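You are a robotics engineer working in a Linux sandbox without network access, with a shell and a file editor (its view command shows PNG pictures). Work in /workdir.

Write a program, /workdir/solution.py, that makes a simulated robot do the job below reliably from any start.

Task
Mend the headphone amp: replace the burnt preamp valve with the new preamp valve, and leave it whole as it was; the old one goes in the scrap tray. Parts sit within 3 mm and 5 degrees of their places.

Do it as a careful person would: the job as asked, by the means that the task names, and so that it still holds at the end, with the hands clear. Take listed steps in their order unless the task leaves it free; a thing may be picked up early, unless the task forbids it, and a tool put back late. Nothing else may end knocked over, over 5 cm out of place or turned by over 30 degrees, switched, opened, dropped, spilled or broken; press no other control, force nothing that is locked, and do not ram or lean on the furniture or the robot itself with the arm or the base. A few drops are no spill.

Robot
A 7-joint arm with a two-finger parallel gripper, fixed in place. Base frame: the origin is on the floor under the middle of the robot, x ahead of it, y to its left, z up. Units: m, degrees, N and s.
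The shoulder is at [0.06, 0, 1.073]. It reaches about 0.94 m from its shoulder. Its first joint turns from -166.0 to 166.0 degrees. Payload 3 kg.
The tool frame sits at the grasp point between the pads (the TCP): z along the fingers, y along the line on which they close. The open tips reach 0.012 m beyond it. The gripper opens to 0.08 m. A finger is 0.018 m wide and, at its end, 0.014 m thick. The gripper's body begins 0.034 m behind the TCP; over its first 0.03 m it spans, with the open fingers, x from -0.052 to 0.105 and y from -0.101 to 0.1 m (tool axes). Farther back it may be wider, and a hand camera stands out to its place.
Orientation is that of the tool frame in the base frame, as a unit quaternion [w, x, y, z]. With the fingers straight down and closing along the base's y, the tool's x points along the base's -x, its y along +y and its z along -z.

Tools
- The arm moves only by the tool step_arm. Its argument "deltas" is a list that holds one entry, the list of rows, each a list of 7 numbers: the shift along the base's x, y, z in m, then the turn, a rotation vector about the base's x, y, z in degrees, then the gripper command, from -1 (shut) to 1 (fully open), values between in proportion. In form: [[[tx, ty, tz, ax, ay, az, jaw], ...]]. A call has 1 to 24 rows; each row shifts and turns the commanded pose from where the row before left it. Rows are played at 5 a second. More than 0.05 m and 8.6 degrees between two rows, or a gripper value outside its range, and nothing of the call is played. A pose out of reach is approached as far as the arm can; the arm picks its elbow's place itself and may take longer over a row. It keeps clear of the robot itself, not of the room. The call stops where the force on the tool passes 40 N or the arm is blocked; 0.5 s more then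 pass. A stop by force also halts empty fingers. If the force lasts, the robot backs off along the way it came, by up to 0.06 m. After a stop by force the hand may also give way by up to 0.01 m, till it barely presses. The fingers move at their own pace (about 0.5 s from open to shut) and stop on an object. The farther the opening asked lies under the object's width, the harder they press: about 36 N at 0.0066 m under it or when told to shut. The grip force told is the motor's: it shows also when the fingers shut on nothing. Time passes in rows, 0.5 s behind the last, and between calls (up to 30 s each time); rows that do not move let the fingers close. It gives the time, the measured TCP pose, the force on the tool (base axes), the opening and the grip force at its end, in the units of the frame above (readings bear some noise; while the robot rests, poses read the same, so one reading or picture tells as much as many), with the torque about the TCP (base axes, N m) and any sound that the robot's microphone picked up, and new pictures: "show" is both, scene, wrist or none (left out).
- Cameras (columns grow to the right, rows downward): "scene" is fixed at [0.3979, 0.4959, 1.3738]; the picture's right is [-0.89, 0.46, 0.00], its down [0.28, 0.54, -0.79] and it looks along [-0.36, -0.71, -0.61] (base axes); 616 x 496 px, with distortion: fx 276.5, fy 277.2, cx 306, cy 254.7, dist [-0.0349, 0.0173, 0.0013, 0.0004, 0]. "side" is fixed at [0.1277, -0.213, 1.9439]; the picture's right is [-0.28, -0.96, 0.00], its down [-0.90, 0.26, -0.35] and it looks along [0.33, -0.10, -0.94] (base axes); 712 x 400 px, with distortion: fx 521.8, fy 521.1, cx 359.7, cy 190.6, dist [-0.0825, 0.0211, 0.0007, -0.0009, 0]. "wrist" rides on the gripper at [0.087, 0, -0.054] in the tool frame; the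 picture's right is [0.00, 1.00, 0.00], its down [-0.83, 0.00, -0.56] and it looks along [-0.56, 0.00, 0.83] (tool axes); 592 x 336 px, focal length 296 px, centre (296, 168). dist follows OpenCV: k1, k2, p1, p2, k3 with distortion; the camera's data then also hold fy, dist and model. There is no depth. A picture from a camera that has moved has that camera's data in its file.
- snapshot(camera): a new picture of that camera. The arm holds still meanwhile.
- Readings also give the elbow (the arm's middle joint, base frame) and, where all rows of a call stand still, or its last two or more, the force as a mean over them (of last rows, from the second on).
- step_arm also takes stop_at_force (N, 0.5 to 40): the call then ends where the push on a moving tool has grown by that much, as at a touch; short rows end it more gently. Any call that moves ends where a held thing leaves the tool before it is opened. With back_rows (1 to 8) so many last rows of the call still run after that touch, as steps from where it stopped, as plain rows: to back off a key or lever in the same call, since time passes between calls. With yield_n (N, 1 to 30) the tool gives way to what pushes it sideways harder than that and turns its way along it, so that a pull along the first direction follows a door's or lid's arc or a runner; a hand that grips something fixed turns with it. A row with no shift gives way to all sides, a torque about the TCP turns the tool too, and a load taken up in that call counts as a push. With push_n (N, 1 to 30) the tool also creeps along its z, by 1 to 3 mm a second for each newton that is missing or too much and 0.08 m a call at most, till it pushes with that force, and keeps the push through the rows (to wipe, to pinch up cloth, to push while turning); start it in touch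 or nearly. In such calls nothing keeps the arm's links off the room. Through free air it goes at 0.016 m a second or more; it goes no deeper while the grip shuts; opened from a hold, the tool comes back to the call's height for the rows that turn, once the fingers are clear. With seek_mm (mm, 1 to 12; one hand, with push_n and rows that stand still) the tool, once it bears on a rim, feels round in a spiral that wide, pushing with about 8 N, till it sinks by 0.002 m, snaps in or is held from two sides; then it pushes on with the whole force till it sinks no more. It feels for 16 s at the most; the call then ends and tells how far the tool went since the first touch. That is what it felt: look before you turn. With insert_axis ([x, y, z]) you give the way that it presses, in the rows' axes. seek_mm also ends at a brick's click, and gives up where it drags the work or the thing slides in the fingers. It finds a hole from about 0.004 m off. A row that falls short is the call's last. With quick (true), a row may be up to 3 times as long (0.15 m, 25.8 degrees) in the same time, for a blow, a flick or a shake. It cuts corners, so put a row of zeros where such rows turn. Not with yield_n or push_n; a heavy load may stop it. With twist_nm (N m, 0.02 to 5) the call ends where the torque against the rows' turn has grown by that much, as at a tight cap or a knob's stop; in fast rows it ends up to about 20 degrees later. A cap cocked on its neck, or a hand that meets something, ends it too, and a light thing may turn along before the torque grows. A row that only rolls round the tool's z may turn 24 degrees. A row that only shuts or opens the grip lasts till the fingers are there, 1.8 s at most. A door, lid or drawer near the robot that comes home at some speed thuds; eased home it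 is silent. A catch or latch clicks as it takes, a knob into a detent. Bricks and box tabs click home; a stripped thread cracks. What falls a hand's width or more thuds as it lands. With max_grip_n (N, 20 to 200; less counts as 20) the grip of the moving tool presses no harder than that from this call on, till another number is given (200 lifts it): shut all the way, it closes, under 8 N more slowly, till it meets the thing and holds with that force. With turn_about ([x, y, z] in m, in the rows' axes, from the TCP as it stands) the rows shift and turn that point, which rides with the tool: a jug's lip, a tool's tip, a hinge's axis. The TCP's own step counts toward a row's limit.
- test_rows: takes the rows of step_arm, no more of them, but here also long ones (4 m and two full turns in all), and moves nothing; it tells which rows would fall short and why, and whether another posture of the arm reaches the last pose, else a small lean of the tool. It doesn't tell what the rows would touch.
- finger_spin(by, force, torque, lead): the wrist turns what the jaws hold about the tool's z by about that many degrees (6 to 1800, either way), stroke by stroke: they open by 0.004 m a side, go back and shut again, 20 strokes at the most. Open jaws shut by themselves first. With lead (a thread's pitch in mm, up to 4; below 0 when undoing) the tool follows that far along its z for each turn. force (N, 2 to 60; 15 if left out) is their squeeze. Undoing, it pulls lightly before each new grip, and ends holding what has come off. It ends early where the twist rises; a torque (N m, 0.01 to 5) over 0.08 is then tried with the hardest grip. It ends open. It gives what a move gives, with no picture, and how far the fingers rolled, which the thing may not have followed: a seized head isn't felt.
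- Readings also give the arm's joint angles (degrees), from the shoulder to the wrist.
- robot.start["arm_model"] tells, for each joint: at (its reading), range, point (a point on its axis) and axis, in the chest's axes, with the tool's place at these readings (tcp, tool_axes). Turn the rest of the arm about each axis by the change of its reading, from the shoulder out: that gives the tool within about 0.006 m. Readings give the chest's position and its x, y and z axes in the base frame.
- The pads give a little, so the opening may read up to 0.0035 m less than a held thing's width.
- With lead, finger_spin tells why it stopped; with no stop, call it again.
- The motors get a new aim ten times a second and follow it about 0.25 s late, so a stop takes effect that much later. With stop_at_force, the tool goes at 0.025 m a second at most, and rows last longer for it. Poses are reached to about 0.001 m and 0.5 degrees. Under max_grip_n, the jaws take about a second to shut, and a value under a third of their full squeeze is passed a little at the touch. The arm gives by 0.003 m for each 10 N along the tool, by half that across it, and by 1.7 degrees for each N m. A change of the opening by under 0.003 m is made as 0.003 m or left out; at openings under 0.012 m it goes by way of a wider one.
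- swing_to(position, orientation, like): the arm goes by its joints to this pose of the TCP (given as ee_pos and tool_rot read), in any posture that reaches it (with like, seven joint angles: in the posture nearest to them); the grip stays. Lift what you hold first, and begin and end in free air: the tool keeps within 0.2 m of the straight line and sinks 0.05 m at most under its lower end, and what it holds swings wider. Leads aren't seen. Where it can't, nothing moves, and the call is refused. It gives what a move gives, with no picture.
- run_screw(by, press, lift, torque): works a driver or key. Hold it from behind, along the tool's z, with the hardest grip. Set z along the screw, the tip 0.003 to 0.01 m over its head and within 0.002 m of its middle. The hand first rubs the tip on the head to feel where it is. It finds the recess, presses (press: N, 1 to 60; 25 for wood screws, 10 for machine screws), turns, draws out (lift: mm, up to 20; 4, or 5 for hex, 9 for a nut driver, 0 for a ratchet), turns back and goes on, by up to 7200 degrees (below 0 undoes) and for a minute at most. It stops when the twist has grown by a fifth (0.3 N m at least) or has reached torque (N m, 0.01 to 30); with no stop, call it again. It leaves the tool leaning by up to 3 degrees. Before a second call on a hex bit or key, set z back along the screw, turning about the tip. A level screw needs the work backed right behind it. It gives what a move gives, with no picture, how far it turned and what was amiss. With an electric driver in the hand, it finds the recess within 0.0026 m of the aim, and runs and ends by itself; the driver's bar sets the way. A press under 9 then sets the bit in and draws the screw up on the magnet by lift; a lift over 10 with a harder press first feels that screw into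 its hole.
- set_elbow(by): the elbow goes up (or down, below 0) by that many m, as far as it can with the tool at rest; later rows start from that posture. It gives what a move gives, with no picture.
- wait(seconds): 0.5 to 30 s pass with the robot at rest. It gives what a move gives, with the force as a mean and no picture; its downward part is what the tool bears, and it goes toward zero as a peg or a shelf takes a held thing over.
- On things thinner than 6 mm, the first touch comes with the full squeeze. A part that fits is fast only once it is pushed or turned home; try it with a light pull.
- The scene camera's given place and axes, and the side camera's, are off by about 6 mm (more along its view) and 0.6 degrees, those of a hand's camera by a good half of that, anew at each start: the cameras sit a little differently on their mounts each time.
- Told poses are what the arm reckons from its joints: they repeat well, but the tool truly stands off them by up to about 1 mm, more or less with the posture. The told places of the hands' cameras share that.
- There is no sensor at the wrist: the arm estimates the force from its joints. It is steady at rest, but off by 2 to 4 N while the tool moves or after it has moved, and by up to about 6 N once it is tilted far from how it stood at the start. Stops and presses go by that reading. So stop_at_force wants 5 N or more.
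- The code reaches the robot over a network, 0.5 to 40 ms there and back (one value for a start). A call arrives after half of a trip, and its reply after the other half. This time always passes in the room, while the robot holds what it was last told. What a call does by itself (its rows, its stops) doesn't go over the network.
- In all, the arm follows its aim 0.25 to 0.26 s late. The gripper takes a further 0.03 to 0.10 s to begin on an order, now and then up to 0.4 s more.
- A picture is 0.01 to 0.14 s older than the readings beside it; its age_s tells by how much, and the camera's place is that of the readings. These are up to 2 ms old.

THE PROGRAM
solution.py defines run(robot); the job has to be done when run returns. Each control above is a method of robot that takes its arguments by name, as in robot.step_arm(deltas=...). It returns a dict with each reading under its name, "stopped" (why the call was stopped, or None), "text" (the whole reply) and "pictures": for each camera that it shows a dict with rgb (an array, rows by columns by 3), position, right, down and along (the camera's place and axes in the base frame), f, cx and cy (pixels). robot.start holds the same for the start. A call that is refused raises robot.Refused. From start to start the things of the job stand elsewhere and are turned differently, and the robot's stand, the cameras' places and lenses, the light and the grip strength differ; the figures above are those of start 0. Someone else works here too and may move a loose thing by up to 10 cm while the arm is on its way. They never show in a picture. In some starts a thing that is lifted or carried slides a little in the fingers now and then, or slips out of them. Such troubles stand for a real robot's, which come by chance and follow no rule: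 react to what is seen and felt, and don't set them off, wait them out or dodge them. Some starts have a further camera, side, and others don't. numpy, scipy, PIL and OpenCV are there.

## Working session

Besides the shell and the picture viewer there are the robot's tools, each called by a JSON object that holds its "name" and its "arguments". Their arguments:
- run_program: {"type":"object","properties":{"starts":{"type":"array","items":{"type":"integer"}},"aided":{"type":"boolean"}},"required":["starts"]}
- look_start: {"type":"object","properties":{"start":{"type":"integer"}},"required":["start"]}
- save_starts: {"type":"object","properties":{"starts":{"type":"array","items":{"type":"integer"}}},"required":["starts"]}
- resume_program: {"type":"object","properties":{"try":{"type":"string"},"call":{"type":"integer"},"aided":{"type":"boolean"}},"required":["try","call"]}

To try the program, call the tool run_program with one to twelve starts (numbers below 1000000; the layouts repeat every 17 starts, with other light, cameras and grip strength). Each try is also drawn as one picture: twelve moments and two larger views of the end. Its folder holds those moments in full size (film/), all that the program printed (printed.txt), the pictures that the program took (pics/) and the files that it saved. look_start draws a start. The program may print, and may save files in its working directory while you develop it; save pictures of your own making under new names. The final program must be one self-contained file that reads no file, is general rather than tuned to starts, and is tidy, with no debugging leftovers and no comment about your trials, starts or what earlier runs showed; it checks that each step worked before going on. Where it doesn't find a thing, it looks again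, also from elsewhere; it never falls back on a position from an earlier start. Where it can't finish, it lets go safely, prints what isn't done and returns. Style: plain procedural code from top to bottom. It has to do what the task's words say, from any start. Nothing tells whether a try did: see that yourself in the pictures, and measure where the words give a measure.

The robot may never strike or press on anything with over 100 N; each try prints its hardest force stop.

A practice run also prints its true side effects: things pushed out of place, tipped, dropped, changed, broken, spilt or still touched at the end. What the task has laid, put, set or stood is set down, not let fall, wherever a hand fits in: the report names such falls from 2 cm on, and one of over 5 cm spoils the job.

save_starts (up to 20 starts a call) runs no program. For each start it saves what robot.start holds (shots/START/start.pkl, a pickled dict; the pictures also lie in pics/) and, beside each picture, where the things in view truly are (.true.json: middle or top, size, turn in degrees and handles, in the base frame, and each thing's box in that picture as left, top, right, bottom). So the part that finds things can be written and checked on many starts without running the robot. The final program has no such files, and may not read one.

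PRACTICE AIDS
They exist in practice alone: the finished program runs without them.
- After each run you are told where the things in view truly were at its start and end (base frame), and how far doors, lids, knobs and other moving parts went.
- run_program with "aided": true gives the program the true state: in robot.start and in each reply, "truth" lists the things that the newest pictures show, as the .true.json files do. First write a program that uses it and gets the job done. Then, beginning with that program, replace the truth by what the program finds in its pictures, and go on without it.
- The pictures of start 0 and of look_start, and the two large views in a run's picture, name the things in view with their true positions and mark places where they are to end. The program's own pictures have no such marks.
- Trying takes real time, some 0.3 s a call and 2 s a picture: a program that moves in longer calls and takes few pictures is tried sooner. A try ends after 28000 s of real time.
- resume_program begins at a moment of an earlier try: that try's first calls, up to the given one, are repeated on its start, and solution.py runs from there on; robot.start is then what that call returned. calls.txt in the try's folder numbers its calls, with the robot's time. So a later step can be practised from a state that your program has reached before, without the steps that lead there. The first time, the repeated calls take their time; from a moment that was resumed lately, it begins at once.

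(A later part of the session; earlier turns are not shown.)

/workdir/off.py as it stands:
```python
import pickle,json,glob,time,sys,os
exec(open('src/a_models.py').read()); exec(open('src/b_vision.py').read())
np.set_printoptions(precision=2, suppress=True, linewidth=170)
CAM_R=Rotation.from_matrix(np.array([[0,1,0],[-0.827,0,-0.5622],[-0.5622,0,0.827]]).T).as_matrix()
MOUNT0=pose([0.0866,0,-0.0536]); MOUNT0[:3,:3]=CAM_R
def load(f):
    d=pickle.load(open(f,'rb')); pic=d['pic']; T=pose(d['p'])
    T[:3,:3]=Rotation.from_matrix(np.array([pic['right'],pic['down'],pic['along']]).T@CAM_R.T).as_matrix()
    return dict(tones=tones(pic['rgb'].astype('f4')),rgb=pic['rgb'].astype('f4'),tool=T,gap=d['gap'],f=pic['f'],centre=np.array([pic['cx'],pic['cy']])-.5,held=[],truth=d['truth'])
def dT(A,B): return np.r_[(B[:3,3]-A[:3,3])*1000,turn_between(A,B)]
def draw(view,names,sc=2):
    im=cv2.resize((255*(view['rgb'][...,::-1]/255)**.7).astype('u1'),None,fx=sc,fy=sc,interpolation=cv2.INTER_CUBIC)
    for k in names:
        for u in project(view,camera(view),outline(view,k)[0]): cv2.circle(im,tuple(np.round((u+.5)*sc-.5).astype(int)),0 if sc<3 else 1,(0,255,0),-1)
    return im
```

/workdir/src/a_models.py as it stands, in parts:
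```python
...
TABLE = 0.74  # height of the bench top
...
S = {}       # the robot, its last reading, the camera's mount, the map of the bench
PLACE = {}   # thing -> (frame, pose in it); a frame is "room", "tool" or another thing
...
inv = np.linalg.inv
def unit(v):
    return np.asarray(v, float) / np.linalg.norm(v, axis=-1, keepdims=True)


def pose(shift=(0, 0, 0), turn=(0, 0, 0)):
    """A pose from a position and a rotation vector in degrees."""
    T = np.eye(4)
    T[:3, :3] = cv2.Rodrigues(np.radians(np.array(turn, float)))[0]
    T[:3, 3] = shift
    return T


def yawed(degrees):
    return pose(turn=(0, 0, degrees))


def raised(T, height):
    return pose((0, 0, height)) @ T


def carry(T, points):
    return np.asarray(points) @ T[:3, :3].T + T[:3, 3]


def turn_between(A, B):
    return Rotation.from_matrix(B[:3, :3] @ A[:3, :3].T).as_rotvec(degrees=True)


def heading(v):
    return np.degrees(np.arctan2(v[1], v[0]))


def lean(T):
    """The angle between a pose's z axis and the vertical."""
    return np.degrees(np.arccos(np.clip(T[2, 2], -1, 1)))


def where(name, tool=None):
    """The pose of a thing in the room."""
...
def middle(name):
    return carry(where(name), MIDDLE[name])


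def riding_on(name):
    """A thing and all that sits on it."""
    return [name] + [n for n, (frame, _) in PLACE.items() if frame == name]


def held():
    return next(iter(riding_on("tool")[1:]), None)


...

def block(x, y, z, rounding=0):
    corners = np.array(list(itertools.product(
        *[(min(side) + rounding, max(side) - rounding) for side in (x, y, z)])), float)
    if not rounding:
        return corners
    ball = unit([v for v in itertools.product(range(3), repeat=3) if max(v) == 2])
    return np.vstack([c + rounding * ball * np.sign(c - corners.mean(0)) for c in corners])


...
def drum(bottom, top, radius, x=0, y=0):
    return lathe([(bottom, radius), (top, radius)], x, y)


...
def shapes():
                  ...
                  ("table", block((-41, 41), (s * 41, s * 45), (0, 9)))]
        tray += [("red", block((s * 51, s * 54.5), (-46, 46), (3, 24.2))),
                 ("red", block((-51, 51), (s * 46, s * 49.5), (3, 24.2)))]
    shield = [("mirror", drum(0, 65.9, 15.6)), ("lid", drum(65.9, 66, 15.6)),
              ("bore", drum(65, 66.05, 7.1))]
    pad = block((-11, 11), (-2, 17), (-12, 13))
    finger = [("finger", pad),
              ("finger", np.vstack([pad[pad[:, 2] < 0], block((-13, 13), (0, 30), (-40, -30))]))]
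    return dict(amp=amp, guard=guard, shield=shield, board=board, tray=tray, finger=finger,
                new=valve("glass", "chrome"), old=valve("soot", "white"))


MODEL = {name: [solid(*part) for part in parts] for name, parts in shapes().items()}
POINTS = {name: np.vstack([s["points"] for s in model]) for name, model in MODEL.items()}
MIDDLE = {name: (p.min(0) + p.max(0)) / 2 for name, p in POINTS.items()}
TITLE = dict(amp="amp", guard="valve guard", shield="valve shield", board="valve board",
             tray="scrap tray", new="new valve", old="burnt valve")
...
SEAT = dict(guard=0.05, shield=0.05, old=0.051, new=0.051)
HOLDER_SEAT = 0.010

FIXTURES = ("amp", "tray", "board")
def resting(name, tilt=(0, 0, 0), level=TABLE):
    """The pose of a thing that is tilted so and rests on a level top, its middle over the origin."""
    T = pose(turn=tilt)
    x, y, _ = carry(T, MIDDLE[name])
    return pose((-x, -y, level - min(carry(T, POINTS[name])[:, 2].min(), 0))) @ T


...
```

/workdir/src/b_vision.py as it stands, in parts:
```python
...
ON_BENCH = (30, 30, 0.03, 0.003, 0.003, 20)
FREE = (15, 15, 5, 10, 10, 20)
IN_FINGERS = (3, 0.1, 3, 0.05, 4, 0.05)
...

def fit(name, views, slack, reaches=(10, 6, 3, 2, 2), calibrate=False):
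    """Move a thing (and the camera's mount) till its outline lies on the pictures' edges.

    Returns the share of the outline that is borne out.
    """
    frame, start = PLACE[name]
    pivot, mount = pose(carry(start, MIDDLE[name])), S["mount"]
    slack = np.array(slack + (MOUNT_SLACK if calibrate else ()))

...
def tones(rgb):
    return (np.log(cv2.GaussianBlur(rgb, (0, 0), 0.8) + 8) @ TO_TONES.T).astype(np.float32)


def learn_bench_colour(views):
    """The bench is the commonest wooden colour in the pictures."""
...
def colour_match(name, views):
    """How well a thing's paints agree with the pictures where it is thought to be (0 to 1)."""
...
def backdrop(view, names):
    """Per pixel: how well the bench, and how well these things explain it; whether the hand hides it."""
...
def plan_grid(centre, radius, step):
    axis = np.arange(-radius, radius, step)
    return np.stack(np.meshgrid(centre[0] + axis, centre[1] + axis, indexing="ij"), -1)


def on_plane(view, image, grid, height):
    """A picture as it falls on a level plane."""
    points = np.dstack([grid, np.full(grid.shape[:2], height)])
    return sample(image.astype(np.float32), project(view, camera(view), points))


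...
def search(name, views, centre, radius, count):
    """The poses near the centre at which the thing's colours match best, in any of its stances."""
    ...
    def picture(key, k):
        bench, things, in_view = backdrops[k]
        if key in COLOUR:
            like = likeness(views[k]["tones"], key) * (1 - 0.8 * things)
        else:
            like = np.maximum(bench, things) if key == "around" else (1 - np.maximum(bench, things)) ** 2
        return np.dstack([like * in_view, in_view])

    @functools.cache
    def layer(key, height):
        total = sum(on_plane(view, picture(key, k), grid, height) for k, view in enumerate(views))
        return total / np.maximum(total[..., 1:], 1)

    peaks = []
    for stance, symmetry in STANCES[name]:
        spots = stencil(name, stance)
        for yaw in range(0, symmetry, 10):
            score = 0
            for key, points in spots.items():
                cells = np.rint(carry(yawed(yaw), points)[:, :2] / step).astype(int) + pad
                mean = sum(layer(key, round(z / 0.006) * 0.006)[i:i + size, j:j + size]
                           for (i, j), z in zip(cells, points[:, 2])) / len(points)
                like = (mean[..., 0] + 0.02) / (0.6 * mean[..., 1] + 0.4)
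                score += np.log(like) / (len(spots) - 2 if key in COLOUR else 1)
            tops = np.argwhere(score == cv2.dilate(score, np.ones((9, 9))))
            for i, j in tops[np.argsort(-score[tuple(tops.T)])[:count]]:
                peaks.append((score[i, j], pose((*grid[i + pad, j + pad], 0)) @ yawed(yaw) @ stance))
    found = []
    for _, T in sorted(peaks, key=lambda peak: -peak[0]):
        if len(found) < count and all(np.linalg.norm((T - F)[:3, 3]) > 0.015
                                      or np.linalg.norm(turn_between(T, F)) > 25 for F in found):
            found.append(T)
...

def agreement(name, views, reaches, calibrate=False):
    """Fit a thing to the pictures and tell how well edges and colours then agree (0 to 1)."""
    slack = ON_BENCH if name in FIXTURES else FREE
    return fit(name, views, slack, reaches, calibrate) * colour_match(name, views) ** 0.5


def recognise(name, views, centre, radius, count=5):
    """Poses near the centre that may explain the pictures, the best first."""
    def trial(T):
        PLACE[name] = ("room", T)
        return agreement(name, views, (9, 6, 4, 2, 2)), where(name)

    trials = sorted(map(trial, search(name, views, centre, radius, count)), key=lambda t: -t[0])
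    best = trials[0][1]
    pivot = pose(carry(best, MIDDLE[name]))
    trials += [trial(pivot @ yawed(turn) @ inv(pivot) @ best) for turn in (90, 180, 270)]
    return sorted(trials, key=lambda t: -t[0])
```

```bash
cd /workdir && python - <<'EOF'
s=open('src/b_vision.py').read()
s=s.replace("score += np.log(like) / (len(spots) - 2 if key in COLOUR else 1)","score += np.log(like) * dict(around=3, whole=1).get(key, 1 / (len(spots) - 2))")
open('src/b_vision.py','w').write(s)
EOF
export OMP_NUM_THREADS=1; (python t2.py 0 1 2 4 > tmp/o1 2>&1 &  python t2.py 5 6 7 8 > tmp/o2 2>&1; wait); cat tmp/o1 tmp/o2 | tr -d "'" | sed -E 's/^([^,]*,[^,]*,[^,]*),.*/\1/' | grep -E "amp|new|close \["; python -c "
import pickle,numpy as np
d=pickle.load(open('/workdir/shots/0/start.pkl','rb'))
print(d.keys()); print(d['arm_model']['range'], d['arm_model']['tool_axes']); print({k:v for k,v in d['pictures']['wrist'].items() if k!='rgb'})"
```

```text
amp 5.4s [545/32 0.08, 544/145 0.07, 555/29 0.07
   close [497/20 0.06, 521/112 0.04, 521/164 0.03
new 1.5s [14/22 0.26, 491/177 0.24, 16/155 0.21
   close new 0.7s [10/21 0.23, 13/155 0.21, 12/155 0.20
amp 4.7s [7/0 0.49, 13/6 0.25, 4/180 0.21
   close [50/179 0.12, 49/2 0.09, 53/93 0.09
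new 1.3s [1/6 0.54, 4/12 0.49, 4/169 0.39
   close new 0.7s [7/4 0.47, 3/178 0.37, 4/175 0.35
amp 4.4s [8/9 0.23, 10/172 0.16, 10/99 0.12
   close [5/0 0.36, 4/179 0.13, 8/91 0.10
new 1.4s [2/1 0.58, 403/95 0.54, 6/17 0.46
   close new 0.7s [3/10 0.46, 7/168 0.27, 5/20 0.24
amp 4.4s [425/114 0.08, 414/133 0.06, 431/26 0.06
   close [384/77 0.05, 386/106 0.04, 326/73 0.03
new 1.7s [5/8 0.30, 8/171 0.25, 6/21 0.24
   close new 0.7s [10/10 0.28, 13/166 0.21, 5/19 0.21
amp 5.5s [58/84 0.13, 47/95 0.12, 46/176 0.11
   close [40/25 0.14, 39/156 0.13, 88/24 0.11
new 1.4s [757/11 0.55, 758/169 0.53, 14/11 0.45
   close new 0.3s [638/91 0.00, 638/121 0.00, 638/151 0.00
amp 5.0s [2/0 0.49, 10/10 0.25, 25/18 0.22
   close [14/1 0.22, 14/180 0.18, 48/1 0.12
new 1.6s [15/11 0.46, 17/20 0.41, 9/172 0.33
   close new 0.7s [15/2 0.62, 15/174 0.41, 13/29 0.35
amp 4.6s [11/0 0.34, 10/179 0.16, 47/5 0.16
   close [5/5 0.20, 7/175 0.12, 65/15 0.08
new 1.4s [6/14 0.48, 3/6 0.45, 7/165 0.35
   close new 0.7s [0/0 0.55, 3/175 0.34, 4/177 0.32
amp 5.3s [12/1 0.45, 21/180 0.19, 26/5 0.15
   close [8/4 0.19, 10/175 0.12, 11/86 0.09
new 1.4s [5/7 0.55, 5/3 0.49, 5/178 0.31
   close new 0.7s [1/1 0.62, 4/177 0.33, 4/177 0.33
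dict_keys(['stopped', 'text', 't', 'ee_pos', 'tool_rot', 'force', 'ft_torque', 'finger_gap', 'gripper_force', 'joint angles', 'elbow', 'chest position', 'chest axes', 'pictures', 'arm_model'])
[[-164.0, 164.0], [-99.0, 99.0], [-164.0, 164.0], [6.0, 174.0], [-164.0, 164.0], [-33.0, 179.0], [-209.0, 119.0]] [[-1.0, 0.0004, -0.0001], [0.0004, 1.0, 0.001], [0.0001, 0.001, -1.0]]
{'position': array([-0.004 , -0.4861,  1.2009]), 'right': array([4.e-04, 1.e+00, 3.e-04]), 'down': array([ 8.270e-01, -5.000e-04,  5.622e-01]), 'along': array([ 0.5622,  0.    , -0.827 ]), 'f': 295.5, 'cx': 296.0, 'cy': 168.0, 'age_s': 0.116}
```

```bash
cd /workdir && python - <<'EOF'
s=open('src/b_vision.py').read()
s=s.replace('''        total = sum(on_plane(view, picture(key, k), grid, height) for k, view in enumerate(views))
        return total / np.maximum(total[..., 1:], 1)
''','''        seen = np.array([on_plane(view, picture(key, k), grid, height) for k, view in enumerate(views)])
        return seen.max(0) if key == "around" else seen.sum(0) / np.maximum(seen.sum(0)[..., 1:], 1)
''')
s=s.replace("dict(around=3, whole=1)","dict(around=WA, whole=WW)")
open('src/b_vision.py','w').write(s)
EOF
cat > t3.py <<'EOF'
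exec(open('off.py').read())
_,cam,GG=pickle.load(open('tmp/d3.pkl','rb'))
for WA,WW in eval(sys.argv[1]):
  out={}
  for s in (0,1,2,4,5,6,7,8):
    ref={}
    for run,names,th in GG:
        if run==s: ref.update(th)
    R=f'runs/006_start{s}/'; V=[load(R+f'sv{i}.pkl') for i in range(4)]; S['mount']=MOUNT0; S['tool']=np.eye(4); PLACE.clear(); learn_bench_colour(V)
    def rank(name,C):
        for i,T in enumerate(C):
            d=np.linalg.norm(carry(T,MIDDLE[name])-carry(ref[name],MIDDLE[name]))*1000
            a=heading(T[:3,0])-heading(ref[name][:3,0]) if name!='new' else heading(T[:3,2])-heading(ref[name][:3,2])
            a=abs((a+45)%90-45)
            if d<20 and a<15: return f'{i}:{d:.0f}/{a:.0f}'
        return '--'
    for name in ('amp','tray','board','new'):
        PLACE[name]=('room',ref[name])
        if name=='amp':
            for k in ('guard','shield'): PLACE[k]=('amp',pose((0,0,SEAT[k])))
        out.setdefault(name,[]).append(rank(name,search(name,V,(0.5,0),0.8,6)))
        if name=='amp':
            A=[load(R+f'a{i}.pkl') for i in range(4)]; out.setdefault('ampc',[]).append(rank(name,search(name,A,middle(name),.12,6)))
            S['mount']=MOUNT0@pose(cam[s][:3]/1000,cam[s][3:])
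    N=[load(R+f'n{i}.pkl') for i in (0,1,2)]; out.setdefault('newc',[]).append(rank(name,search(name,N,middle(name),.15,6)))
  print(WA,WW)
  for k,v in out.items(): print('  ',k,*v)
EOF
export OMP_NUM_THREADS=1; (python t3.py "[(1,1),(2,1)]" > tmp/o1 2>&1 &  python t3.py "[(3,1),(3,2)]" > tmp/o2 2>&1; wait); cat tmp/o1 tmp/o2
```

```text
1 1
   amp 0:13/1 0:13/3 0:6/0 2:5/5 0:5/5 0:6/1 0:12/5 0:8/4
   ampc 0:8/9 0:6/3 0:6/0 0:0/5 0:4/5 0:4/1 0:0/5 0:4/4
   tray 0:2/2 0:12/2 0:3/4 0:8/1 0:4/3 0:2/1 0:5/7 0:2/3
   board 0:4/2 0:5/1 0:6/5 0:2/0 0:0/3 0:3/7 0:2/3 0:1/2
   new -- 0:4/8 5:5/10 4:5/12 -- 1:2/8 0:9/1 0:5/9
   newc 0:5/2 0:4/2 0:3/10 0:7/2 0:5/1 0:3/2 0:7/11 0:4/1
2 1
   amp 0:13/1 0:13/3 0:4/0 -- 1:10/5 0:6/1 0:12/5 0:7/4
   ampc 0:8/9 0:6/3 0:6/0 1:9/5 0:4/5 0:4/1 0:0/5 0:4/4
   tray 0:2/2 0:12/2 0:16/4 0:12/1 0:4/3 0:7/1 0:10/13 0:14/3
   board 0:4/2 0:5/1 0:6/5 0:2/0 0:0/3 0:3/7 0:2/3 0:5/2
   new 3:4/12 0:4/8 0:5/10 0:5/12 3:5/1 0:2/8 0:9/1 0:5/9
   newc 0:5/2 0:7/12 0:3/10 0:6/8 0:5/1 0:3/2 0:7/11 0:4/1
3 1
   amp 3:13/1 0:13/3 0:4/0 -- -- 0:15/1 2:12/15 0:7/4
   ampc 0:8/9 0:6/3 0:6/0 -- 0:4/5 0:4/1 0:4/5 0:4/4
   tray 0:2/2 2:13/2 0:16/4 0:12/1 0:8/7 0:7/1 0:12/13 0:14/3
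   board 0:4/2 0:5/1 0:6/5 0:2/0 0:0/3 0:3/7 0:3/3 0:5/2
   new -- 0:5/12 0:5/10 0:5/8 0:5/1 1:4/12 0:7/11 0:5/9
   newc 0:6/12 0:7/12 0:3/10 0:6/8 0:5/1 0:3/2 0:7/11 0:4/1
3 2
   amp 0:13/1 0:13/3 0:4/0 -- 1:7/5 0:15/1 1:6/5 0:7/4
   ampc 0:8/9 0:6/3 0:6/0 1:9/5 0:6/5 0:4/1 0:4/5 0:4/4
   tray 0:2/2 0:12/2 0:16/4 0:12/1 0:4/7 0:7/1 0:10/13 0:14/3
   board 0:4/2 0:5/1 0:6/5 0:2/0 0:0/3 0:3/7 0:2/3 0:5/2
   new 3:4/12 0:4/8 0:5/10 0:5/12 -- 0:2/8 0:7/11 0:5/9
   newc 0:5/2 0:7/12 0:3/10 0:7/2 0:5/1 0:3/2 0:7/11 0:4/1
```

```bash
cd /workdir && python - <<'EOF'
s=open('src/b_vision.py').read()
s=s.replace("score += np.log(like) * dict(around=WA, whole=WW).get(key, 1 / (len(spots) - 2))","score += np.log(like) * weights.get(key, 1 / (len(spots) - 2))")
s=s.replace("    peaks = []\n","    peaks, weights = [], dict(whole=1, around=1 if name in FIXTURES else 2.5)\n")
a=s.index('def agreement'); b=s.index('def recognise')
s=s[:a]+'''def agreement(name, views, slack, reaches=(9, 6, 4, 2, 2), calibrate=False):
    """Fit a thing to the pictures and tell how well edges and colours then agree (0 to 1)."""
    return fit(name, views, slack, reaches, calibrate) * colour_match(name, views) ** 0.5


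def freedom(name):
    return ON_BENCH if name in FIXTURES else FREE


'''+s[b:]
s=s.replace("agreement(name, views, (9, 6, 4, 2, 2)), where(name)","agreement(name, views, freedom(name)), where(name)")
s=s.replace("def fit(name, views, slack, reaches=(10, 6, 3, 2, 2), calibrate=False)","def fit(name, views, slack, reaches, calibrate=False)")
open('src/b_vision.py','w').write(s)
s=open('src/a_models.py').read()
s=s.replace('''    return dict(amp=amp, guard=guard, shield=shield, board=board, tray=tray, finger=finger,
''','''    tip = block((-9.5, 9.5), (0, 14), (-12, 12))
    jaw = [("finger", tip),
           ("finger", np.vstack([tip[tip[:, 2] < 0], block((-11, 11), (0, 30), (-40, -30))]))]
    hand = [("hand", block((-36, 36), (-106, 106), (-100, -33))),
            ("hand", block((-55, -32), (-17, 17), (-80, -43))), ("hand", drum(-260, -100, 58)),
            ("hand", carry(pose(1000 * MOUNT[:3, 3], (0, -34, 0)), block(*[(-16, 16)] * 3)))]
    return dict(amp=amp, guard=guard, shield=shield, board=board, tray=tray,
                finger=finger, jaw=jaw, hand=hand,
''')
s=s.replace('''def block(x, y''','''MOUNT = pose((0.0866, 0, -0.0536), (0, -34.21, 0)) @ yawed(90)  # the hand camera, as told


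def block(x, y''')
open('src/a_models.py','w').write(s)
EOF
cat > src/c_arm.py <<'EOF'


# ---------------------------------------------------------------- the arm

CRUISE = 1.02  # height at which the hand crosses the bench


def note(reply):
    w, *xyz = reply["tool_rot"]
    S["tool"] = pose(reply["ee_pos"], Rotation.from_quat([*xyz, w]).as_rotvec(degrees=True))
    S["gap"] = reply["finger_gap"]
    return reply


def forward(joints):
    """The tool's pose at these joint angles, with each joint's axis and place."""
    arm, T = S["arm"], pose(S["chest"])
    axes, points = [], []
    for axis, point, angle in zip(arm["axis"], arm["point"], joints - arm["at"]):
        axes.append(T[:3, :3] @ axis)
        points.append(carry(T, point))
        link = pose(turn=axis * angle)
        link[:3, 3] = point - link[:3, :3] @ point
        T = T @ link
    tool = pose(arm["tcp"])
    tool[:3, :3] = arm["tool_axes"].T
    return T @ tool, np.array(axes), np.array(points)


def posture(T):
    """The elbow-up joint angles for a pose of the tool, and their least distance from a stop."""
    limits = S["arm"]["range"]
    joints = np.array([heading(T[:3, 3] - S["shoulder"]), 20, 0, 115, 0, 45, 0])
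    twist = Rotation.from_matrix(forward(joints)[0][:3, :3].T @ T[:3, :3]).as_quat()
    joints[6] = 2 * heading(twist[[3, 2]])
    for _ in range(40):
        now, axes, points = forward(joints)
        error = np.r_[(T - now)[:3, 3], 0.3 * np.radians(turn_between(now, T))]
        J = np.vstack([np.cross(axes, now[:3, 3] - points).T, 0.3 * axes.T])
        J[:, 2] = 0
        change = J.T @ np.linalg.solve(J @ J.T + 1e-4 * np.eye(6), error)
        joints += np.degrees(change / max(1, np.abs(change).max() / 0.4))
        if np.linalg.norm(error) < 0.001:
            joints[6] = (joints[6] - limits[6].mean() + 180) % 360 - 180 + limits[6].mean()
            return joints, np.minimum(joints - limits[:, 0], limits[:, 1] - joints).min()
    return joints, 0


def play(rows, **options):
    """Play rows of the arm; tells why they were stopped, if they were."""
    for i in range(0, len(rows), 24):
        reply = note(S["robot"].step_arm(deltas=[rows[i:i + 24]], **options))
        if reply["stopped"]:
            return reply["stopped"]
    return None


def still(count):
    return [[0, 0, 0, 0, 0, 0, S["jaw"]]] * count


def glide(*path, step=0.04, **options):
    """Move the tool in straight lines through these poses."""
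    rows = []
    for A, B in zip((S["tool"],) + path, path):
        shift, turn = (B - A)[:3, 3], turn_between(A, B)
        count = int(max(np.linalg.norm(shift) / step, np.linalg.norm(turn) / 7)) + 1
        rows += [[*map(float, np.r_[shift, turn] / count), S["jaw"]]] * count
    return play(rows, **options)


def set_jaws(opening):
    S["jaw"] = float(np.clip(opening / 0.04 - 1, -1, 1))
    play(still(3), max_grip_n=30)


def at_cruise(T):
    return raised(T, max(0, CRUISE - T[2, 3]))


def travel(goal):
    """Rise, cross over with the wrist turning the way that its stops allow, and come down."""
    here, there = at_cruise(S["tool"]), at_cruise(goal)
    first, last = posture(here)[0], posture(there)[0]
    path = [here]
    for share in np.linspace(0, 1, int(np.abs(last - first).max() / 40) + 2)[1:-1]:
        path.append(forward(first + share * (last - first))[0])
        path[-1][:3, 3] = (here + share * (there - here))[:3, 3]
    stopped = glide(*path, there, goal)
    check_hold()
    if stopped:
        raise Trouble(f"the arm was {stopped}")
    if np.linalg.norm((goal - S["tool"])[:3, 3]) > 0.01 or np.linalg.norm(turn_between(S["tool"], goal)) > 4:
        raise Trouble("the arm fell short")


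def check_hold():
    """If what was held has left the fingers, note where that happened."""
    name = held()
    if name and S["gap"] < S["width"] - 0.006:
        PLACE[name] = ("room", where(name))
        S["unsure"].add(name)
        raise Trouble(f"the {TITLE[name]} slipped out of the fingers")


# ---------------------------------------------------------------- room to move

def wire(model):
    """Points along the edges of a model."""
    return np.vstack([np.linspace(a, b, int(np.linalg.norm(b - a) / s["radius"] * 10) + 2)
                      for s in model for a, b in s["ends"]])


WIRE = {name: wire(MODEL[name]) for name in ("hand", "jaw")}


def distance_to(bodies, points, limit):
    """The least distance from points to bodies (below 0 inside one), up to a limit."""
    for name, T in bodies:
        own = carry(inv(T), points)
        own = own[((own > POINTS[name].min(0) - limit) & (own < POINTS[name].max(0) + limit)).all(1)]
        for s in MODEL[name] if len(own) else ():
            near = own[np.linalg.norm(own - s["centre"], axis=1) < s["radius"] + limit]
            if len(near):
                limit = min(limit, (near @ s["planes"][:, :3].T + s["planes"][:, 3]).max(1).min())
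    return limit


def chart(views):
    """Add to the plan of the bench where it has been seen, and where seen bare."""
    for view in views:
        bench, _, in_view = backdrop(view, riding_on("tool")[1:])
        seen = on_plane(view, np.dstack([bench * in_view, in_view]), S["plan"], TABLE)
        S["chart"] = np.maximum(S["chart"], seen)
    bare, seen = np.moveaxis(cv2.blur(S["chart"], (3, 3)), 2, 0)
    S["bare"] = bare > 0.4
    S["blocked"] = cv2.morphologyEx(((seen > 0.5) & ~S["bare"]).astype(np.uint8),
                                    cv2.MORPH_OPEN, np.ones((27, 27)))


def overhang(points):
    """The share of these points that lie low over something large that is not the bare bench."""
    cells = np.rint((points[:, :2] - S["plan"][0, 0]) / 0.005).astype(int).clip(0, len(S["plan"]) - 1)
    off_amp = np.linalg.norm(points[:, :2] - middle("amp")[:2], axis=1) > 0.2 if "amp" in PLACE else 1
    return np.mean(S["blocked"][tuple(cells.T)] * (points[:, 2] < CRUISE) * off_amp)


def awkwardness(tool, opening, apart_from=None, wanted=0.0015):
    """A cost for a pose of the hand; infinite if it would touch something or is out of reach."""
    parts = [("hand", tool)] + [("jaw", tool @ yawed(a) @ pose((0, opening / 2, 0))) for a in (0, 180)]
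    points = np.vstack([carry(T, WIRE[name]) for name, T in parts])
    room = min(points[:, 2].min() - TABLE, 0.04)
    others = [(n, where(n)) for n in PLACE if n not in (apart_from, held())]
    if room > wanted and others:
        room = distance_to(others, points, room)
    if room > wanted and others:
        room = distance_to(parts, np.vstack([carry(T, POINTS[n]) for n, T in others]), room)
    if room <= wanted:
        return np.inf
    margin = min(posture(T)[1] for T in (tool, at_cruise(tool)))
    return 0.008 / room + 30 / margin + 30 * overhang(points) if margin > 10 else np.inf
EOF
cat > src/d_look.py <<'EOF'


# ---------------------------------------------------------------- looking

# The agreement with close pictures from which on a thing counts as found.
CONVINCING = dict(amp=0.4, tray=0.4, board=0.5, guard=0.35, shield=0.2, new=0.35, old=0.3)


def photograph():
    picture = note(S["robot"].step_arm(deltas=[still(2)], show="wrist"))["pictures"]["wrist"]
    axes = np.column_stack([picture[key] for key in ("right", "down", "along")])
    tool, rgb = S["tool"].copy(), picture["rgb"].astype(np.float32)
    tool[:3, :3] = Rotation.from_matrix(axes @ MOUNT[:3, :3].T).as_matrix()
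    return dict(rgb=rgb, tones=tones(rgb), tool=tool, gap=S["gap"], f=picture["f"],
                centre=np.array([picture["cx"], picture["cy"]]) - 0.5)


def aimed(target, distance, bearing, dip):
    """The pose of the tool whose camera looks at the target along this bearing and dip."""
    cam = pose(target) @ yawed(bearing) @ pose(turn=(0, 90 + dip, 0)) @ pose((0, 0, -distance))
    return cam @ yawed(90) @ inv(MOUNT)


def pictures_from(stations):
    if not held():
        S["jaw"] = 1.0
    views = []
    for tool in stations:
        travel(tool)
        views.append(photograph())
    return views


def survey(shift=0):
    """Pictures of the whole bench from high up."""
    bearings = sorted(np.arange(-54, 55, 36) + shift, reverse=bool(S["tool"][1, 3] > 0))
    spots = [carry(yawed(b), (0.58 + shift / 300, 0, TABLE)) + S["shoulder"] * (1, 1, 0) for b in bearings]
    S["survey"] = pictures_from([aimed(spot, 0.52, b, 75) for spot, b in zip(spots, bearings)])
    if "bench colour" not in S:
        learn_bench_colour(S["survey"])
    chart(S["survey"])


def close_views(target, count, distance):
    """Pictures of a place from bearings as far apart as the arm can safely take."""
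    stations = []
    for bearing in range(0, 360, 20):
        for farther in (0, 0.05, 0.1, 0.15):
            tool = aimed(target, distance + farther, bearing, 58)
            tool = at_cruise(tool) if held() else tool
            cost = awkwardness(tool, 0.08, wanted=0.03)
            if cost < 2.5:
                stations.append((cost + 5 * farther, bearing, tool))
                break
    if len(stations) < count:
        raise Trouble("there is no safe place to look from")

    def demerit(choice):
        return sum(cost for cost, _, _ in choice) + sum(
            1 / (0.05 + np.sin(np.radians(a[1] - b[1]) / 2) ** 2) + 2 * np.cos(np.radians(a[1] - b[1])) ** 2
            for a, b in itertools.combinations(choice, 2))

    chosen = [tool for _, _, tool in min(itertools.combinations(stations, count), key=demerit)]
    wrist = posture(S["tool"])[0][6]
    views = pictures_from(sorted(chosen, key=lambda tool: posture(tool)[0][6], reverse=bool(wrist > -45)))
    chart(views)
    return views


def examine(name):
    """Look closely where a thing is thought to be, and round about; tells whether it was found."""
    calibrate = name == "amp" and S["mount"] is MOUNT
    count = 4 if calibrate else 3 if name not in FIXTURES else 2
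    for _ in range(3):
        aim = middle(name)
        views = close_views(aim, count, 0.28 if name in ("amp", "guard", "tray") else 0.24)
        trials = [(agreement(name, views, freedom(name)), where(name))]
        if trials[0][0] < CONVINCING[name] + 0.15:
            trials += recognise(name, views, aim, 0.15)
        score, T = max(trials, key=lambda trial: trial[0])
        PLACE[name] = ("room", T)
        if calibrate:
            score = agreement(name, views, ON_BENCH, (10, 8, 5, 3, 2, 2), True)
        centred = np.linalg.norm(middle(name) - aim) < 0.04
        if centred and score > CONVINCING[name]:
            return True
        if calibrate:
            S["mount"] = MOUNT
        if centred or score < CONVINCING[name] / 2:
            break
    return False


def guesses(name):
    """Poses at which to look for a thing: where it was last, then what ever wider searches suggest."""
    known = name in PLACE
    if known:
        yield where(name)
    else:
        PLACE[name] = ("room", np.eye(4))
    if name == "new" and not known:
        yield recognise(name, S["survey"], middle("board"), 0.2)[0][1]
    tried = []
    for shift in (None, 12, -12)[known:]:
        if shift is not None:
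            PLACE[name] = ("room", np.eye(4))
            survey(shift)
        found = recognise(name, S["survey"], S["shoulder"] + (0.45, 0, 0), 0.8, 8)
        for score, T in found:
            if score > found[0][0] / 2 and all(np.linalg.norm((T - F)[:3, 3]) > 0.08 for F in tried):
                tried.append(T)
                yield T


def seat(name):
    """Where a part belongs on the amp."""
    return pose((0, 0, SEAT[name]))


def sits(name, frame, home, shift=0.002, tilt=3):
    off = inv(where(frame) @ home) @ where(name)
    twisted = name == "guard" and abs(off[1, 0]) > np.sin(np.radians(tilt))
    return np.linalg.norm(carry(off, MIDDLE[name]) - MIDDLE[name]) < shift and lean(off) < tilt and not twisted


def locate(name):
    """Find a thing afresh, and note what it sits on or in."""
    S["unsure"].add(name)
    for T in guesses(name):
        PLACE[name] = ("room", T)
        if examine(name):
            break
    else:
        PLACE.pop(name)
        raise Trouble(f"the {TITLE[name]} is not to be found")
    S["unsure"].remove(name)
    if name in SEAT and sits(name, "amp", seat(name)):
        PLACE[name] = ("amp", seat(name) @ yawed(180 * round(heading((inv(where("amp")) @ where(name))[:3, 0]) / 180)))
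    elif name == "new" and sits(name, "board", HOLDER, 0.004, 12):
        PLACE[name] = ("board", inv(where("board")) @ where(name))
    elif name == "old" and (np.abs(carry(inv(where("tray")), middle(name))) < (0.048, 0.043, 0.035)).all():
        PLACE[name] = ("tray", inv(where("tray")) @ where(name))


def still_there(name, view):
    """Check a thing against a last picture before the hand goes down, and refine its place."""
    before = PLACE[name]
    score = agreement(name, [view], ON_BENCH, (6, 4, 2, 2))
    if score < 0.7 * CONVINCING[name] or np.linalg.norm((PLACE[name][1] - before[1])[:3, 3]) > 0.004:
        PLACE[name] = before
        S["unsure"].add(name)
        raise Trouble(f"the {TITLE[name]} is not where it was")
EOF
cat > src/e_job.py <<'EOF'


# ---------------------------------------------------------------- planning a move

WIDTH = dict(guard=0.0116, shield=0.0312, old=0.021, new=0.021)
PLAY = 0.008  # how much wider than a thing the fingers open


def grasps(name):
    """Ways to hold a thing: a cost, and the tool's pose in the thing's frame."""
    def hold(height, tilt=0, back=0):
        return pose((-back, 0, height), (0, 180 - tilt, 0))

    if name == "guard":
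        return [(0, hold(0.107) @ yawed(a)) for a in (0, 180)]
    top, radius = (0.061 if name == "shield" else 0.046), WIDTH[name] / 2
    ways = [(0, hold(top))]
    ways += [(2 + 50 * down, hold(top - down, tilt, 0.0175 - radius))
             for tilt in (40, 45, 50) for down in (0.004, 0.011)]
    ways += [(2 + abs(tilt - 90) / 20 + 50 * abs(along),
              hold(MIDDLE[name][2] + along, tilt, max(0, 0.0145 + abs(tilt - 90) / 8000 - radius)) @ yawed(a))
             for tilt in (65, 90, 115) for along in (-0.012, 0, 0.012) for a in (0, 180)]
    return ways


def spun(name):
    """The poses of a round thing that differ only by a spin, the first with its y axis level."""
    T = where(name)
    if name == "guard":
        return [T]
    level = heading(-T[2, :2]) if lean(T) > 30 else 0
    return [T @ yawed(level + a) for a in range(0, 360, 15)]


def work_centre():
    return np.mean([middle("amp"), middle("board")], axis=0)


def plan(name, goals):
    """The best pose in which to take a thing, with the grasp, so that it can be put at one of the goals."""
    best = (np.inf, None, None)
    for cost, grasp in grasps(name):
        if cost < best[0]:
            pick, T = min(((awkwardness(T @ grasp, WIDTH[name] + PLAY, name), T) for T in spun(name)),
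                          key=lambda option: option[0])
            if cost + pick < best[0]:
                best = min(best, (cost + pick + best_goal(name, goals, grasp)[0], T, grasp),
                           key=lambda option: option[0])
    return best


def best_goal(name, goals, grasp):
    """The cost of, and the goal at, the easiest putting down; the hand had best lean toward the work."""
    def cost(goal):
        tool = goal @ grasp
        outward = -tool[:2, 2] @ unit((goal[:3, 3] - work_centre())[:2])
        return awkwardness(tool, WIDTH[name] + PLAY, name) + outward

    return min(((cost(goal), goal) for goal in goals), key=lambda option: option[0])


def free_spot(name):
    """A place on the bare bench with room around it, near the work."""
    free = S["bare"].astype(np.uint8)
    for other in set(PLACE) - {name}:
        cells = (carry(where(other), POINTS[other])[:, 1::-1] - S["plan"][0, 0, ::-1]) / 0.005
        cv2.fillConvexPoly(free, cv2.convexHull(cells.astype(np.int32)), 0)
    room = cv2.distanceTransform(free, cv2.DIST_L2, 5) * 0.005
    reach = np.linalg.norm(S["plan"] - S["shoulder"][:2], axis=2)
    merit = (np.minimum(room, 0.16 if name == "guard" else 0.13) - np.abs(reach - 0.53).clip(0.13)
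             - 0.15 * np.linalg.norm(S["plan"] - work_centre()[:2], axis=2))
    cell = np.unravel_index(merit.argmax(), merit.shape)
    if room[cell] < np.ptp(POINTS[name], axis=0).max() / 2 + 0.015:
        raise Trouble("there is no free place on the bench")
    return pose((*S["plan"][cell], 0))


def goals_for(name, place):
    """The poses in which a thing may be put at a place, in that place's frame."""
    turns = [yawed(a) for a in range(0, 360, 15)]
    if place == "amp":
        return [seat(name)] if name == "guard" else [seat(name) @ T for T in turns]
    if place == "board":
        return [HOLDER @ T for T in turns]
    if place == "tray":
        return [T @ resting(name, (0, tilt, 0), 0.004) for T in turns for tilt in (40, 90)]
    spot = free_spot(name)
    if place == "aside":
        return [spot @ T @ resting(name) for T in turns]
    goals = [spot @ T @ resting(name, (0, 90, 0)) for T in turns]
    costs = [best_goal(name, [goal], grasps(name)[3][1])[0] for goal in goals]
    return [goal for goal, cost in zip(goals, costs) if cost <= min(costs) + 0.7]


def frame_of(place):
    return place if place in FIXTURES else "room"


# ---------------------------------------------------------------- taking and putting

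def line_up(tool):
    """Bring the tool exactly to a pose that it is close to."""
    for _ in range(2):
        if np.linalg.norm((tool - S["tool"])[:3, 3]) > 0.0003 or np.linalg.norm(turn_between(S["tool"], tool)) > 0.3:
            glide(tool)


def take(name, T, grasp):
    """Grip a thing, which is at pose T, and lift it."""
    frame = PLACE[name][0]
    PLACE[name] = (frame, inv(where(frame)) @ T)
    rise = carry(T, POINTS[name])[:, 2].max() + 0.04 - (T @ grasp)[2, 3]
    S["jaw"] = 1.0
    travel(raised(T @ grasp, rise))
    view = photograph()
    still_there("amp" if frame == "amp" else name, view)
    tool = where(name) @ grasp
    set_jaws(WIDTH[name] + PLAY)
    line_up(raised(tool, rise))
    if glide(tool, step=0.01, stop_at_force=7) and S["tool"][2, 3] - tool[2, 3] > 0.002:
        S["unsure"].add(name)
        raise Trouble(f"the fingers met something on the way to the {TITLE[name]}")
    set_jaws(0)
    if abs(S["gap"] - WIDTH[name] + 0.001) > 0.0035:
        S["unsure"].add(name)
        set_jaws(max(S["gap"], WIDTH[name]) + PLAY)
        raise Trouble(f"the fingers did not close on the {TITLE[name]}")
    in_hand = inv(S["tool"]) @ where(name)
    in_hand[1, 3] = inv(grasp)[1, 3]
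    PLACE[name], S["width"] = ("tool", in_hand), WIDTH[name]
    stopped = glide(raised(S["tool"], 0.11 if name == "guard" else 0.08 if name == "shield" else 0.03),
                    step=0.01, stop_at_force=25)
    check_hold()
    if stopped:
        let_go(name)
        raise Trouble(f"the {TITLE[name]} does not come free")


def let_go(name):
    PLACE[name] = ("room", where(name))
    S["unsure"].add(name)
    set_jaws(WIDTH[name] + PLAY)
    glide(raised(S["tool"], 0.04), step=0.01)


def put(name, place):
    """Set the held thing down at a place, push it home if that is a seat, and let go."""
    frame = frame_of(place)
    cost, goal = best_goal(name, [where(frame) @ T for T in goals_for(name, place)], inv(PLACE[name][1]))
    if np.isinf(cost):
        raise Trouble(f"the hand has no room to put the {TITLE[name]} down")
    goal = inv(where(frame)) @ goal

    def tool():
        return where(frame) @ goal @ inv(PLACE[name][1])

    rise = dict(guard=0.1, shield=0.085).get(name, 0.03) if place == "amp" else 0.035
    travel(raised(tool(), rise))
    view = photograph()
    agreement(name, [view], IN_FINGERS)
    if frame != "room":
        still_there(frame, view)
    line_up(raised(tool(), rise))
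    stopped = glide(raised(tool(), 0.012), step=0.01, stop_at_force=6)
    stopped = stopped or glide(raised(tool(), -0.002), step=0.002, stop_at_force=6)
    check_hold()
    short = (S["tool"] - tool())[2, 3]
    if place in ("amp", "board") and short < 0.012 and (short > 0.002 or (name, place) == ("new", "amp")):
        play(still(5), push_n=16 if name == "new" else 9, seek_mm=4, insert_axis=[0, 0, -1])
        check_hold()
        short = (S["tool"] - tool())[2, 3]
    if short > 0.004:
        glide(raised(S["tool"], rise), step=0.01)
        raise Trouble(f"the {TITLE[name]} does not go down into place")
    let_go(name)


def move(name, place):
    """Take a thing to a place; one that lies awkwardly is first laid where it is easy to take."""
    if held() != name:
        cost, T, grasp = plan(name, [where(frame_of(place)) @ T for T in goals_for(name, place)])
        if cost > 15 and lean(where(name)) > 30:
            place = "lying"
            cost, T, grasp = plan(name, goals_for(name, place))
        if np.isinf(cost):
            raise Trouble(f"the hand has no room to take the {TITLE[name]}")
        S["bound for"] = place
        take(name, T, grasp)
    put(name, S["bound for"])


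# ---------------------------------------------------------------- the job

def next_move():
    """The next thing to move and its place, from where everything is now; None when all is done."""
    at = {name: frame for name, (frame, _) in PLACE.items()}
    if held():
        return held(), S["bound for"]
    if at["new"] not in ("amp", "board"):
        return "new", "board"
    if at["old"] == "amp":
        return next(((n, "aside") for n in ("guard", "shield") if at[n] == "amp"), ("old", "tray"))
    if at["old"] != "tray":
        return "old", "tray"
    return next(((n, "amp") for n in ("new", "shield", "guard") if at[n] != "amp"), None)


def run(robot):
    start = note(robot.start)
    arm = {key: np.array(value) for key, value in start["arm_model"].items()}
    chest = np.array(start["chest position"])
    plan_of_bench = plan_grid((0.4, 0), 0.9, 0.005)
    S.update(robot=robot, arm=arm, chest=chest, shoulder=chest + arm["point"][1], mount=MOUNT, jaw=1.0,
             plan=plan_of_bench, chart=np.zeros(plan_of_bench.shape, np.float32), unsure={"amp", "tray", "board", "new"})
    PLACE.clear()
    for _ in range(12):
        try:
            if "survey" not in S:
                survey()
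            while True:
                for name in ("amp", "tray", "board", "guard", "shield", "old", "new"):
                    if name in S["unsure"]:
                        locate(name)
                step = next_move()
                if step is None:
                    glide(at_cruise(S["tool"]))
                    print("The amp is mended.")
                    return
                move(*step)
        except Trouble as trouble:
            print(f"Looking again: {trouble}.")
EOF
python - <<'EOF'
s=open('/workdir/src/a_models.py').read()
s=s.replace("HOLDER_SEAT = 0.010","HOLDER = pose((0, 0, 0.010))")
open('/workdir/src/a_models.py','w').write(s)
s=open('/workdir/src/d_look.py').read()
s=s.replace('''        PLACE[name] = ("room", np.eye(4))
    if name == "new"''','''        PLACE[name] = ("room", np.eye(4))
        if name == "amp":
            PLACE.update({part: ("amp", seat(part)) for part in ("old", "shield", "guard")})
    if name == "new"''')
open('/workdir/src/d_look.py','w').write(s)
EOF
cat > dev.py <<'EOF'


# ================================================================ practice only
import pickle, sys, time, traceback
np.set_printoptions(precision=1, suppress=True, linewidth=200)
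LOG = open('log.txt', 'w')
def log(*a):
    print(f"[{S.get('t',0):6.1f} c{S.get('calls',0)}]", *a, file=LOG, flush=True)
TRUE_NAME = dict(guard='valve guard', shield='valve shield', new='new preamp valve', old='burnt preamp valve', amp='headphone amp')
def _note(reply, f=note):
    S['t'] = reply['t']; S['reply'] = reply; S['calls'] = S.get('calls', -1) + 1
    if reply.get('stopped'): log('   STOP', reply['stopped'][:110], 'F', reply['force'], 'gap', reply['finger_gap'])
    if reply.get('sound'): log('   SOUND', reply['sound'])
    return f(reply)
note = _note
def _photo(f=photograph):
    v = f(); n = S['n'] = S.get('n', -1) + 1; v['n'] = n
    v['truth'] = S['reply'].get('truth'); S['last view'] = v
    d = {k: x for k, x in v.items() if k not in ('tones', 'rgb')}; d['rgb'] = v['rgb'].astype('u1')
    d['PLACE'] = dict(PLACE); d['mount'] = S['mount']; d['bench'] = S.get('bench colour')
    pickle.dump(d, open(f'v{n:03d}.pkl', 'wb'))
    return v
photograph = _photo
def terr(name, views):
    for v in views[::-1]:
        for t in v.get('truth') or []:
            if t['name'] == TRUE_NAME.get(name) and name != 'amp':
                T = where(name, v['tool']); c = carry(T, (0, 0, dict(guard=.0555, shield=.033).get(name, .030)))
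                return f"err {(c - t['centre']) * 1000} lean {lean(T):.1f}/{t['tilt']}"
    return ''
def _agree(name, views, slack, *a, f=agreement, **k):
    b = where(name); r = f(name, views, slack, *a, **k)
    if not S.get('quiet'):
        log('  agree', name, [v['n'] for v in views], f'{r:.2f} col {colour_match(name, views):.2f} moved', (carry(where(name), MIDDLE[name]) - carry(b, MIDDLE[name])) * 1000, turn_between(b, where(name)), terr(name, views))
    return r
agreement = _agree
def _rec(name, views, *a, f=recognise, **k):
    S['quiet'] = True; r = f(name, views, *a, **k); S['quiet'] = False
    log('  recognise', name, [v['n'] for v in views], [(round(s, 2), *np.rint(carry(T, MIDDLE[name]) * 1000).astype(int).tolist()) for s, T in r[:4]])
    return r
recognise = _rec
def _locate(name, f=locate):
    log('locate', name); f(name); log('  found', name, PLACE[name][0], middle(name) * 1000, f'lean {lean(where(name)):.1f} yaw {heading(where(name)[:3,0]):.1f}')
    if name == 'amp': log('  mount', (inv(MOUNT) @ S['mount'])[:3, 3] * 1000, turn_between(np.eye(4), inv(MOUNT) @ S['mount']) * 10)
locate = _locate
def _plan(name, goals, f=plan):
    t = time.process_time(); r = f(name, goals)
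    log('  plan', name, f'{r[0]:.1f} {time.process_time() - t:.1f}s', *([r[2][:3, 3] * 1000, f'tilt {180 - lean(r[2]):.0f} hand {180 - lean(r[1] @ r[2]):.0f}', posture(r[1] @ r[2])[0].round()] if r[1] is not None else []))
    return r
plan = _plan
def state(): return f"tcp {S['tool'][:3,3]*1000} F {S['reply']['force']} gap {S['gap']} gf {S['reply']['gripper_force']} J {np.rint(S['reply']['joint angles']).astype(int)}"
def _take(name, *a, f=take):
    log('take', name); f(name, *a); log('  lifted', state())
take = _take
def _put(name, place, f=put):
    log('put', name, place); f(name, place)
put = _put
def _let(name, f=let_go):
    log('  let go', name, 'foot', where(name)[:3, 3] * 1000, state()); f(name)
let_go = _let
def _play(rows, f=play, **k):
    r = f(rows, **k)
    if 'push_n' in k: log('  push', S['reply']['text'][:260].replace('\n', ' | '))
    return r
play = _play
_T = Trouble
class Trouble(Exception):
    def __init__(self, m): log('TROUBLE', m, '|', state()); super().__init__(m)
def _run(robot, f=run):
    try: f(robot)
    except Exception: log(traceback.format_exc()); print('CRASH', traceback.format_exc()[-300:])
    log('end', f'cpu {time.process_time():.0f}')
run = _run
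EOF
cat > build.sh <<'EOF'
#!/bin/sh
cd /workdir; cat src/a_models.py src/b_vision.py src/c_arm.py src/d_look.py src/e_job.py > final.py
if [ "$1" = final ]; then cp final.py solution.py; else cat final.py dev.py > solution.py; fi
python -m py_compile solution.py && wc -l final.py
EOF
chmod +x build.sh; ./build.sh; cat > t4.py <<'EOF'
import pickle,time
exec(open('final.py').read())
np.set_printoptions(precision=3,suppress=True)
print(MOUNT)
st=pickle.load(open('shots/0/start.pkl','rb')); note(st)
arm = {key: np.array(value) for key, value in st["arm_model"].items()}; S.update(arm=arm,chest=np.array(st['chest position'])); S['shoulder']=S['chest']+arm['point'][1]
print(S['shoulder'],forward(np.array(st['joint angles']))[0],S['tool'])
T=aimed((0.64,0,.74),.52,0,75); print(T); t=time.time(); print(posture(T),time.time()-t, {k:len(v) for k,v in WIRE.items()})
for r in (.4,.5,.6,.7,.78):
    print(r,[[int(posture(pose((.06+r,0,z))@yawed(a)@pose(turn=(0,180+45,0)))[1]) for a in range(0,360,30)] for z in (.76,1.02)])
EOF
python t4.py
```

```text
1081 final.py
[[ 0.    -0.827 -0.562  0.087]
 [ 1.     0.     0.     0.   ]
 [ 0.    -0.562  0.827 -0.054]
 [ 0.     0.     0.     1.   ]]
[ 0.06  -0.     1.073] [[-1.     0.002  0.001  0.082]
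 [ 0.002  1.     0.    -0.487]
 [-0.001  0.    -1.     1.148]
 [ 0.     0.     0.     1.   ]] [[-1.    -0.     0.     0.082]
 [ 0.     1.     0.002 -0.487]
 [-0.     0.002 -1.     1.147]
 [ 0.     0.     0.     1.   ]]
[[-0.944  0.    -0.329  0.57 ]
 [ 0.     1.     0.     0.   ]
 [ 0.329  0.    -0.944  1.163]
 [ 0.     0.     0.     1.   ]]
(array([ 0.005,  3.518,  0.   , 98.015,  0.003, 97.679,  0.003]), np.float64(75.98465524665608)) 0.001636505126953125 {'hand': 1028, 'jaw': 341}
0.4 [[53, 50, 42, 33, 26, 22, -38, 22, 26, 33, 42, 50], [56, 52, 42, 29, 16, 8, -3, 8, 16, 29, 42, 52]]
0.5 [[51, 53, 58, 50, 42, 30, -22, 30, 42, 50, 58, 53], [70, 75, 62, 46, 32, 26, 14, 26, 32, 46, 62, 75]]
0.6 [[32, 36, 45, 53, 59, 39, -9, 39, 59, 53, 45, 36], [46, 57, 69, 67, 51, 43, 21, 36, 49, 61, 69, 57]]
0.7 [[0, 0, 17, 39, 48, 50, 4, 50, 48, 39, 17, 0], [0, 0, 30, 63, 72, 55, 28, 26, 42, 54, 30, 0]]
0.78 [[0, 0, 0, 0, 35, 39, 15, 39, 35, 0, 0, 0], [0, 0, 0, 33, 61, 58, 28, 15, 34, 33, 0, 0]]
```

{"name": "run_program", "arguments": {"starts": [3], "aided": true}}

```text
start 3: the program ran to its end; ended at 308 s after 160 calls; force stops 1, the hardest at 40 N; side effects: headamp shield is still touched; picture: runs/007_start3/film.png
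truly, at the start (base frame, m): headphone amp middle [0.47, -0.503, 0.786], turned -103.0 degrees; valve shield middle [0.45, -0.498, 0.823], turned -103.0 degrees; valve guard middle [0.45, -0.498, 0.845], turned -103.0 degrees; power valve middle [0.462, -0.447, 0.829], turned -103.0 degrees; power valve middle [0.439, -0.549, 0.829], turned -103.0 degrees; new preamp valve middle [0.5, -0.252, 0.758], turned -43.0 degrees; burnt preamp valve middle [0.45, -0.498, 0.821], turned -103.0 degrees; scrap tray inside top [0.553, -0.12, 0.744], turned -91.0 degrees; valve board middle [0.535, -0.239, 0.749], turned -92.0 degrees; scrap tray middle [0.553, -0.12, 0.752], turned -91.0 degrees
truly, at the end (base frame, m): headphone amp middle [0.47, -0.503, 0.786], turned -103.0 degrees; valve shield middle [0.5, 0.065, 0.837], turned -75.0 degrees; valve guard middle [0.349, -0.279, 0.795], turned 134.0 degrees; power valve middle [0.462, -0.447, 0.829], turned -103.0 degrees; power valve middle [0.439, -0.549, 0.829], turned -103.0 degrees; new preamp valve middle [0.535, -0.239, 0.78], turned 167.0 degrees; burnt preamp valve middle [0.45, -0.498, 0.821], turned -103.0 degrees; scrap tray middle [0.553, -0.12, 0.752], turned -91.0 degrees; kitchen scale tare button middle [0.494, 0.295, 0.899], slid to -0.0 (shut 0.0, open 0.002); kitchen scale middle [0.58, 0.35, 0.889], turned -90.0 degrees; valve board middle [0.535, -0.239, 0.749], turned -93.0 degrees; toaster browning dial middle [0.722, 0.35, 0.918], turned to 100.0 degrees (shut 0.0, open 250.0); amplifier leaflet middle [0.858, -0.093, 0.873], turned -89.0 degrees; lantern glass board middle [0.585, -0.045, 0.5], turned -90.0 degrees
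truly, parts that move: kitchen scale tare button slides from 0 (shut) to 2 (open) mm: -0 at the start, -0 to -0 on the way, -0 at the end; toaster browning dial turns from 0 (shut) to 250 (open) degrees: 100 at the start, 100 to 100 on the way, 100 at the end; toaster lever slides from 0 (shut) to 76 (open) mm: -0 at the start, -0 to -0 on the way, -0 at the end; toaster cancel button slides from 0 (shut) to 2 (open) mm: -0 at the start, -0 to -0 on the way, -0 at the end
Looking again: the valve shield does not go down into place.
Looking again: the valve shield does not go down into place.
Looking again: the valve shield does not go down into place.
Looking again: the valve shield does not go down into place.
Looking again: the valve shield does not go down into place.
Looking again: the valve shield does not go down into place.
Looking again: the valve shield does not go down into place.
Looking again: the valve shield does not go down into place.
Looking again: the valve shield does not go down into place.
Looking again: the valve shield does not go down into place.
Looking again: the valve shield does not go down into place.
Looking again: the valve shield does not go down into place.
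```

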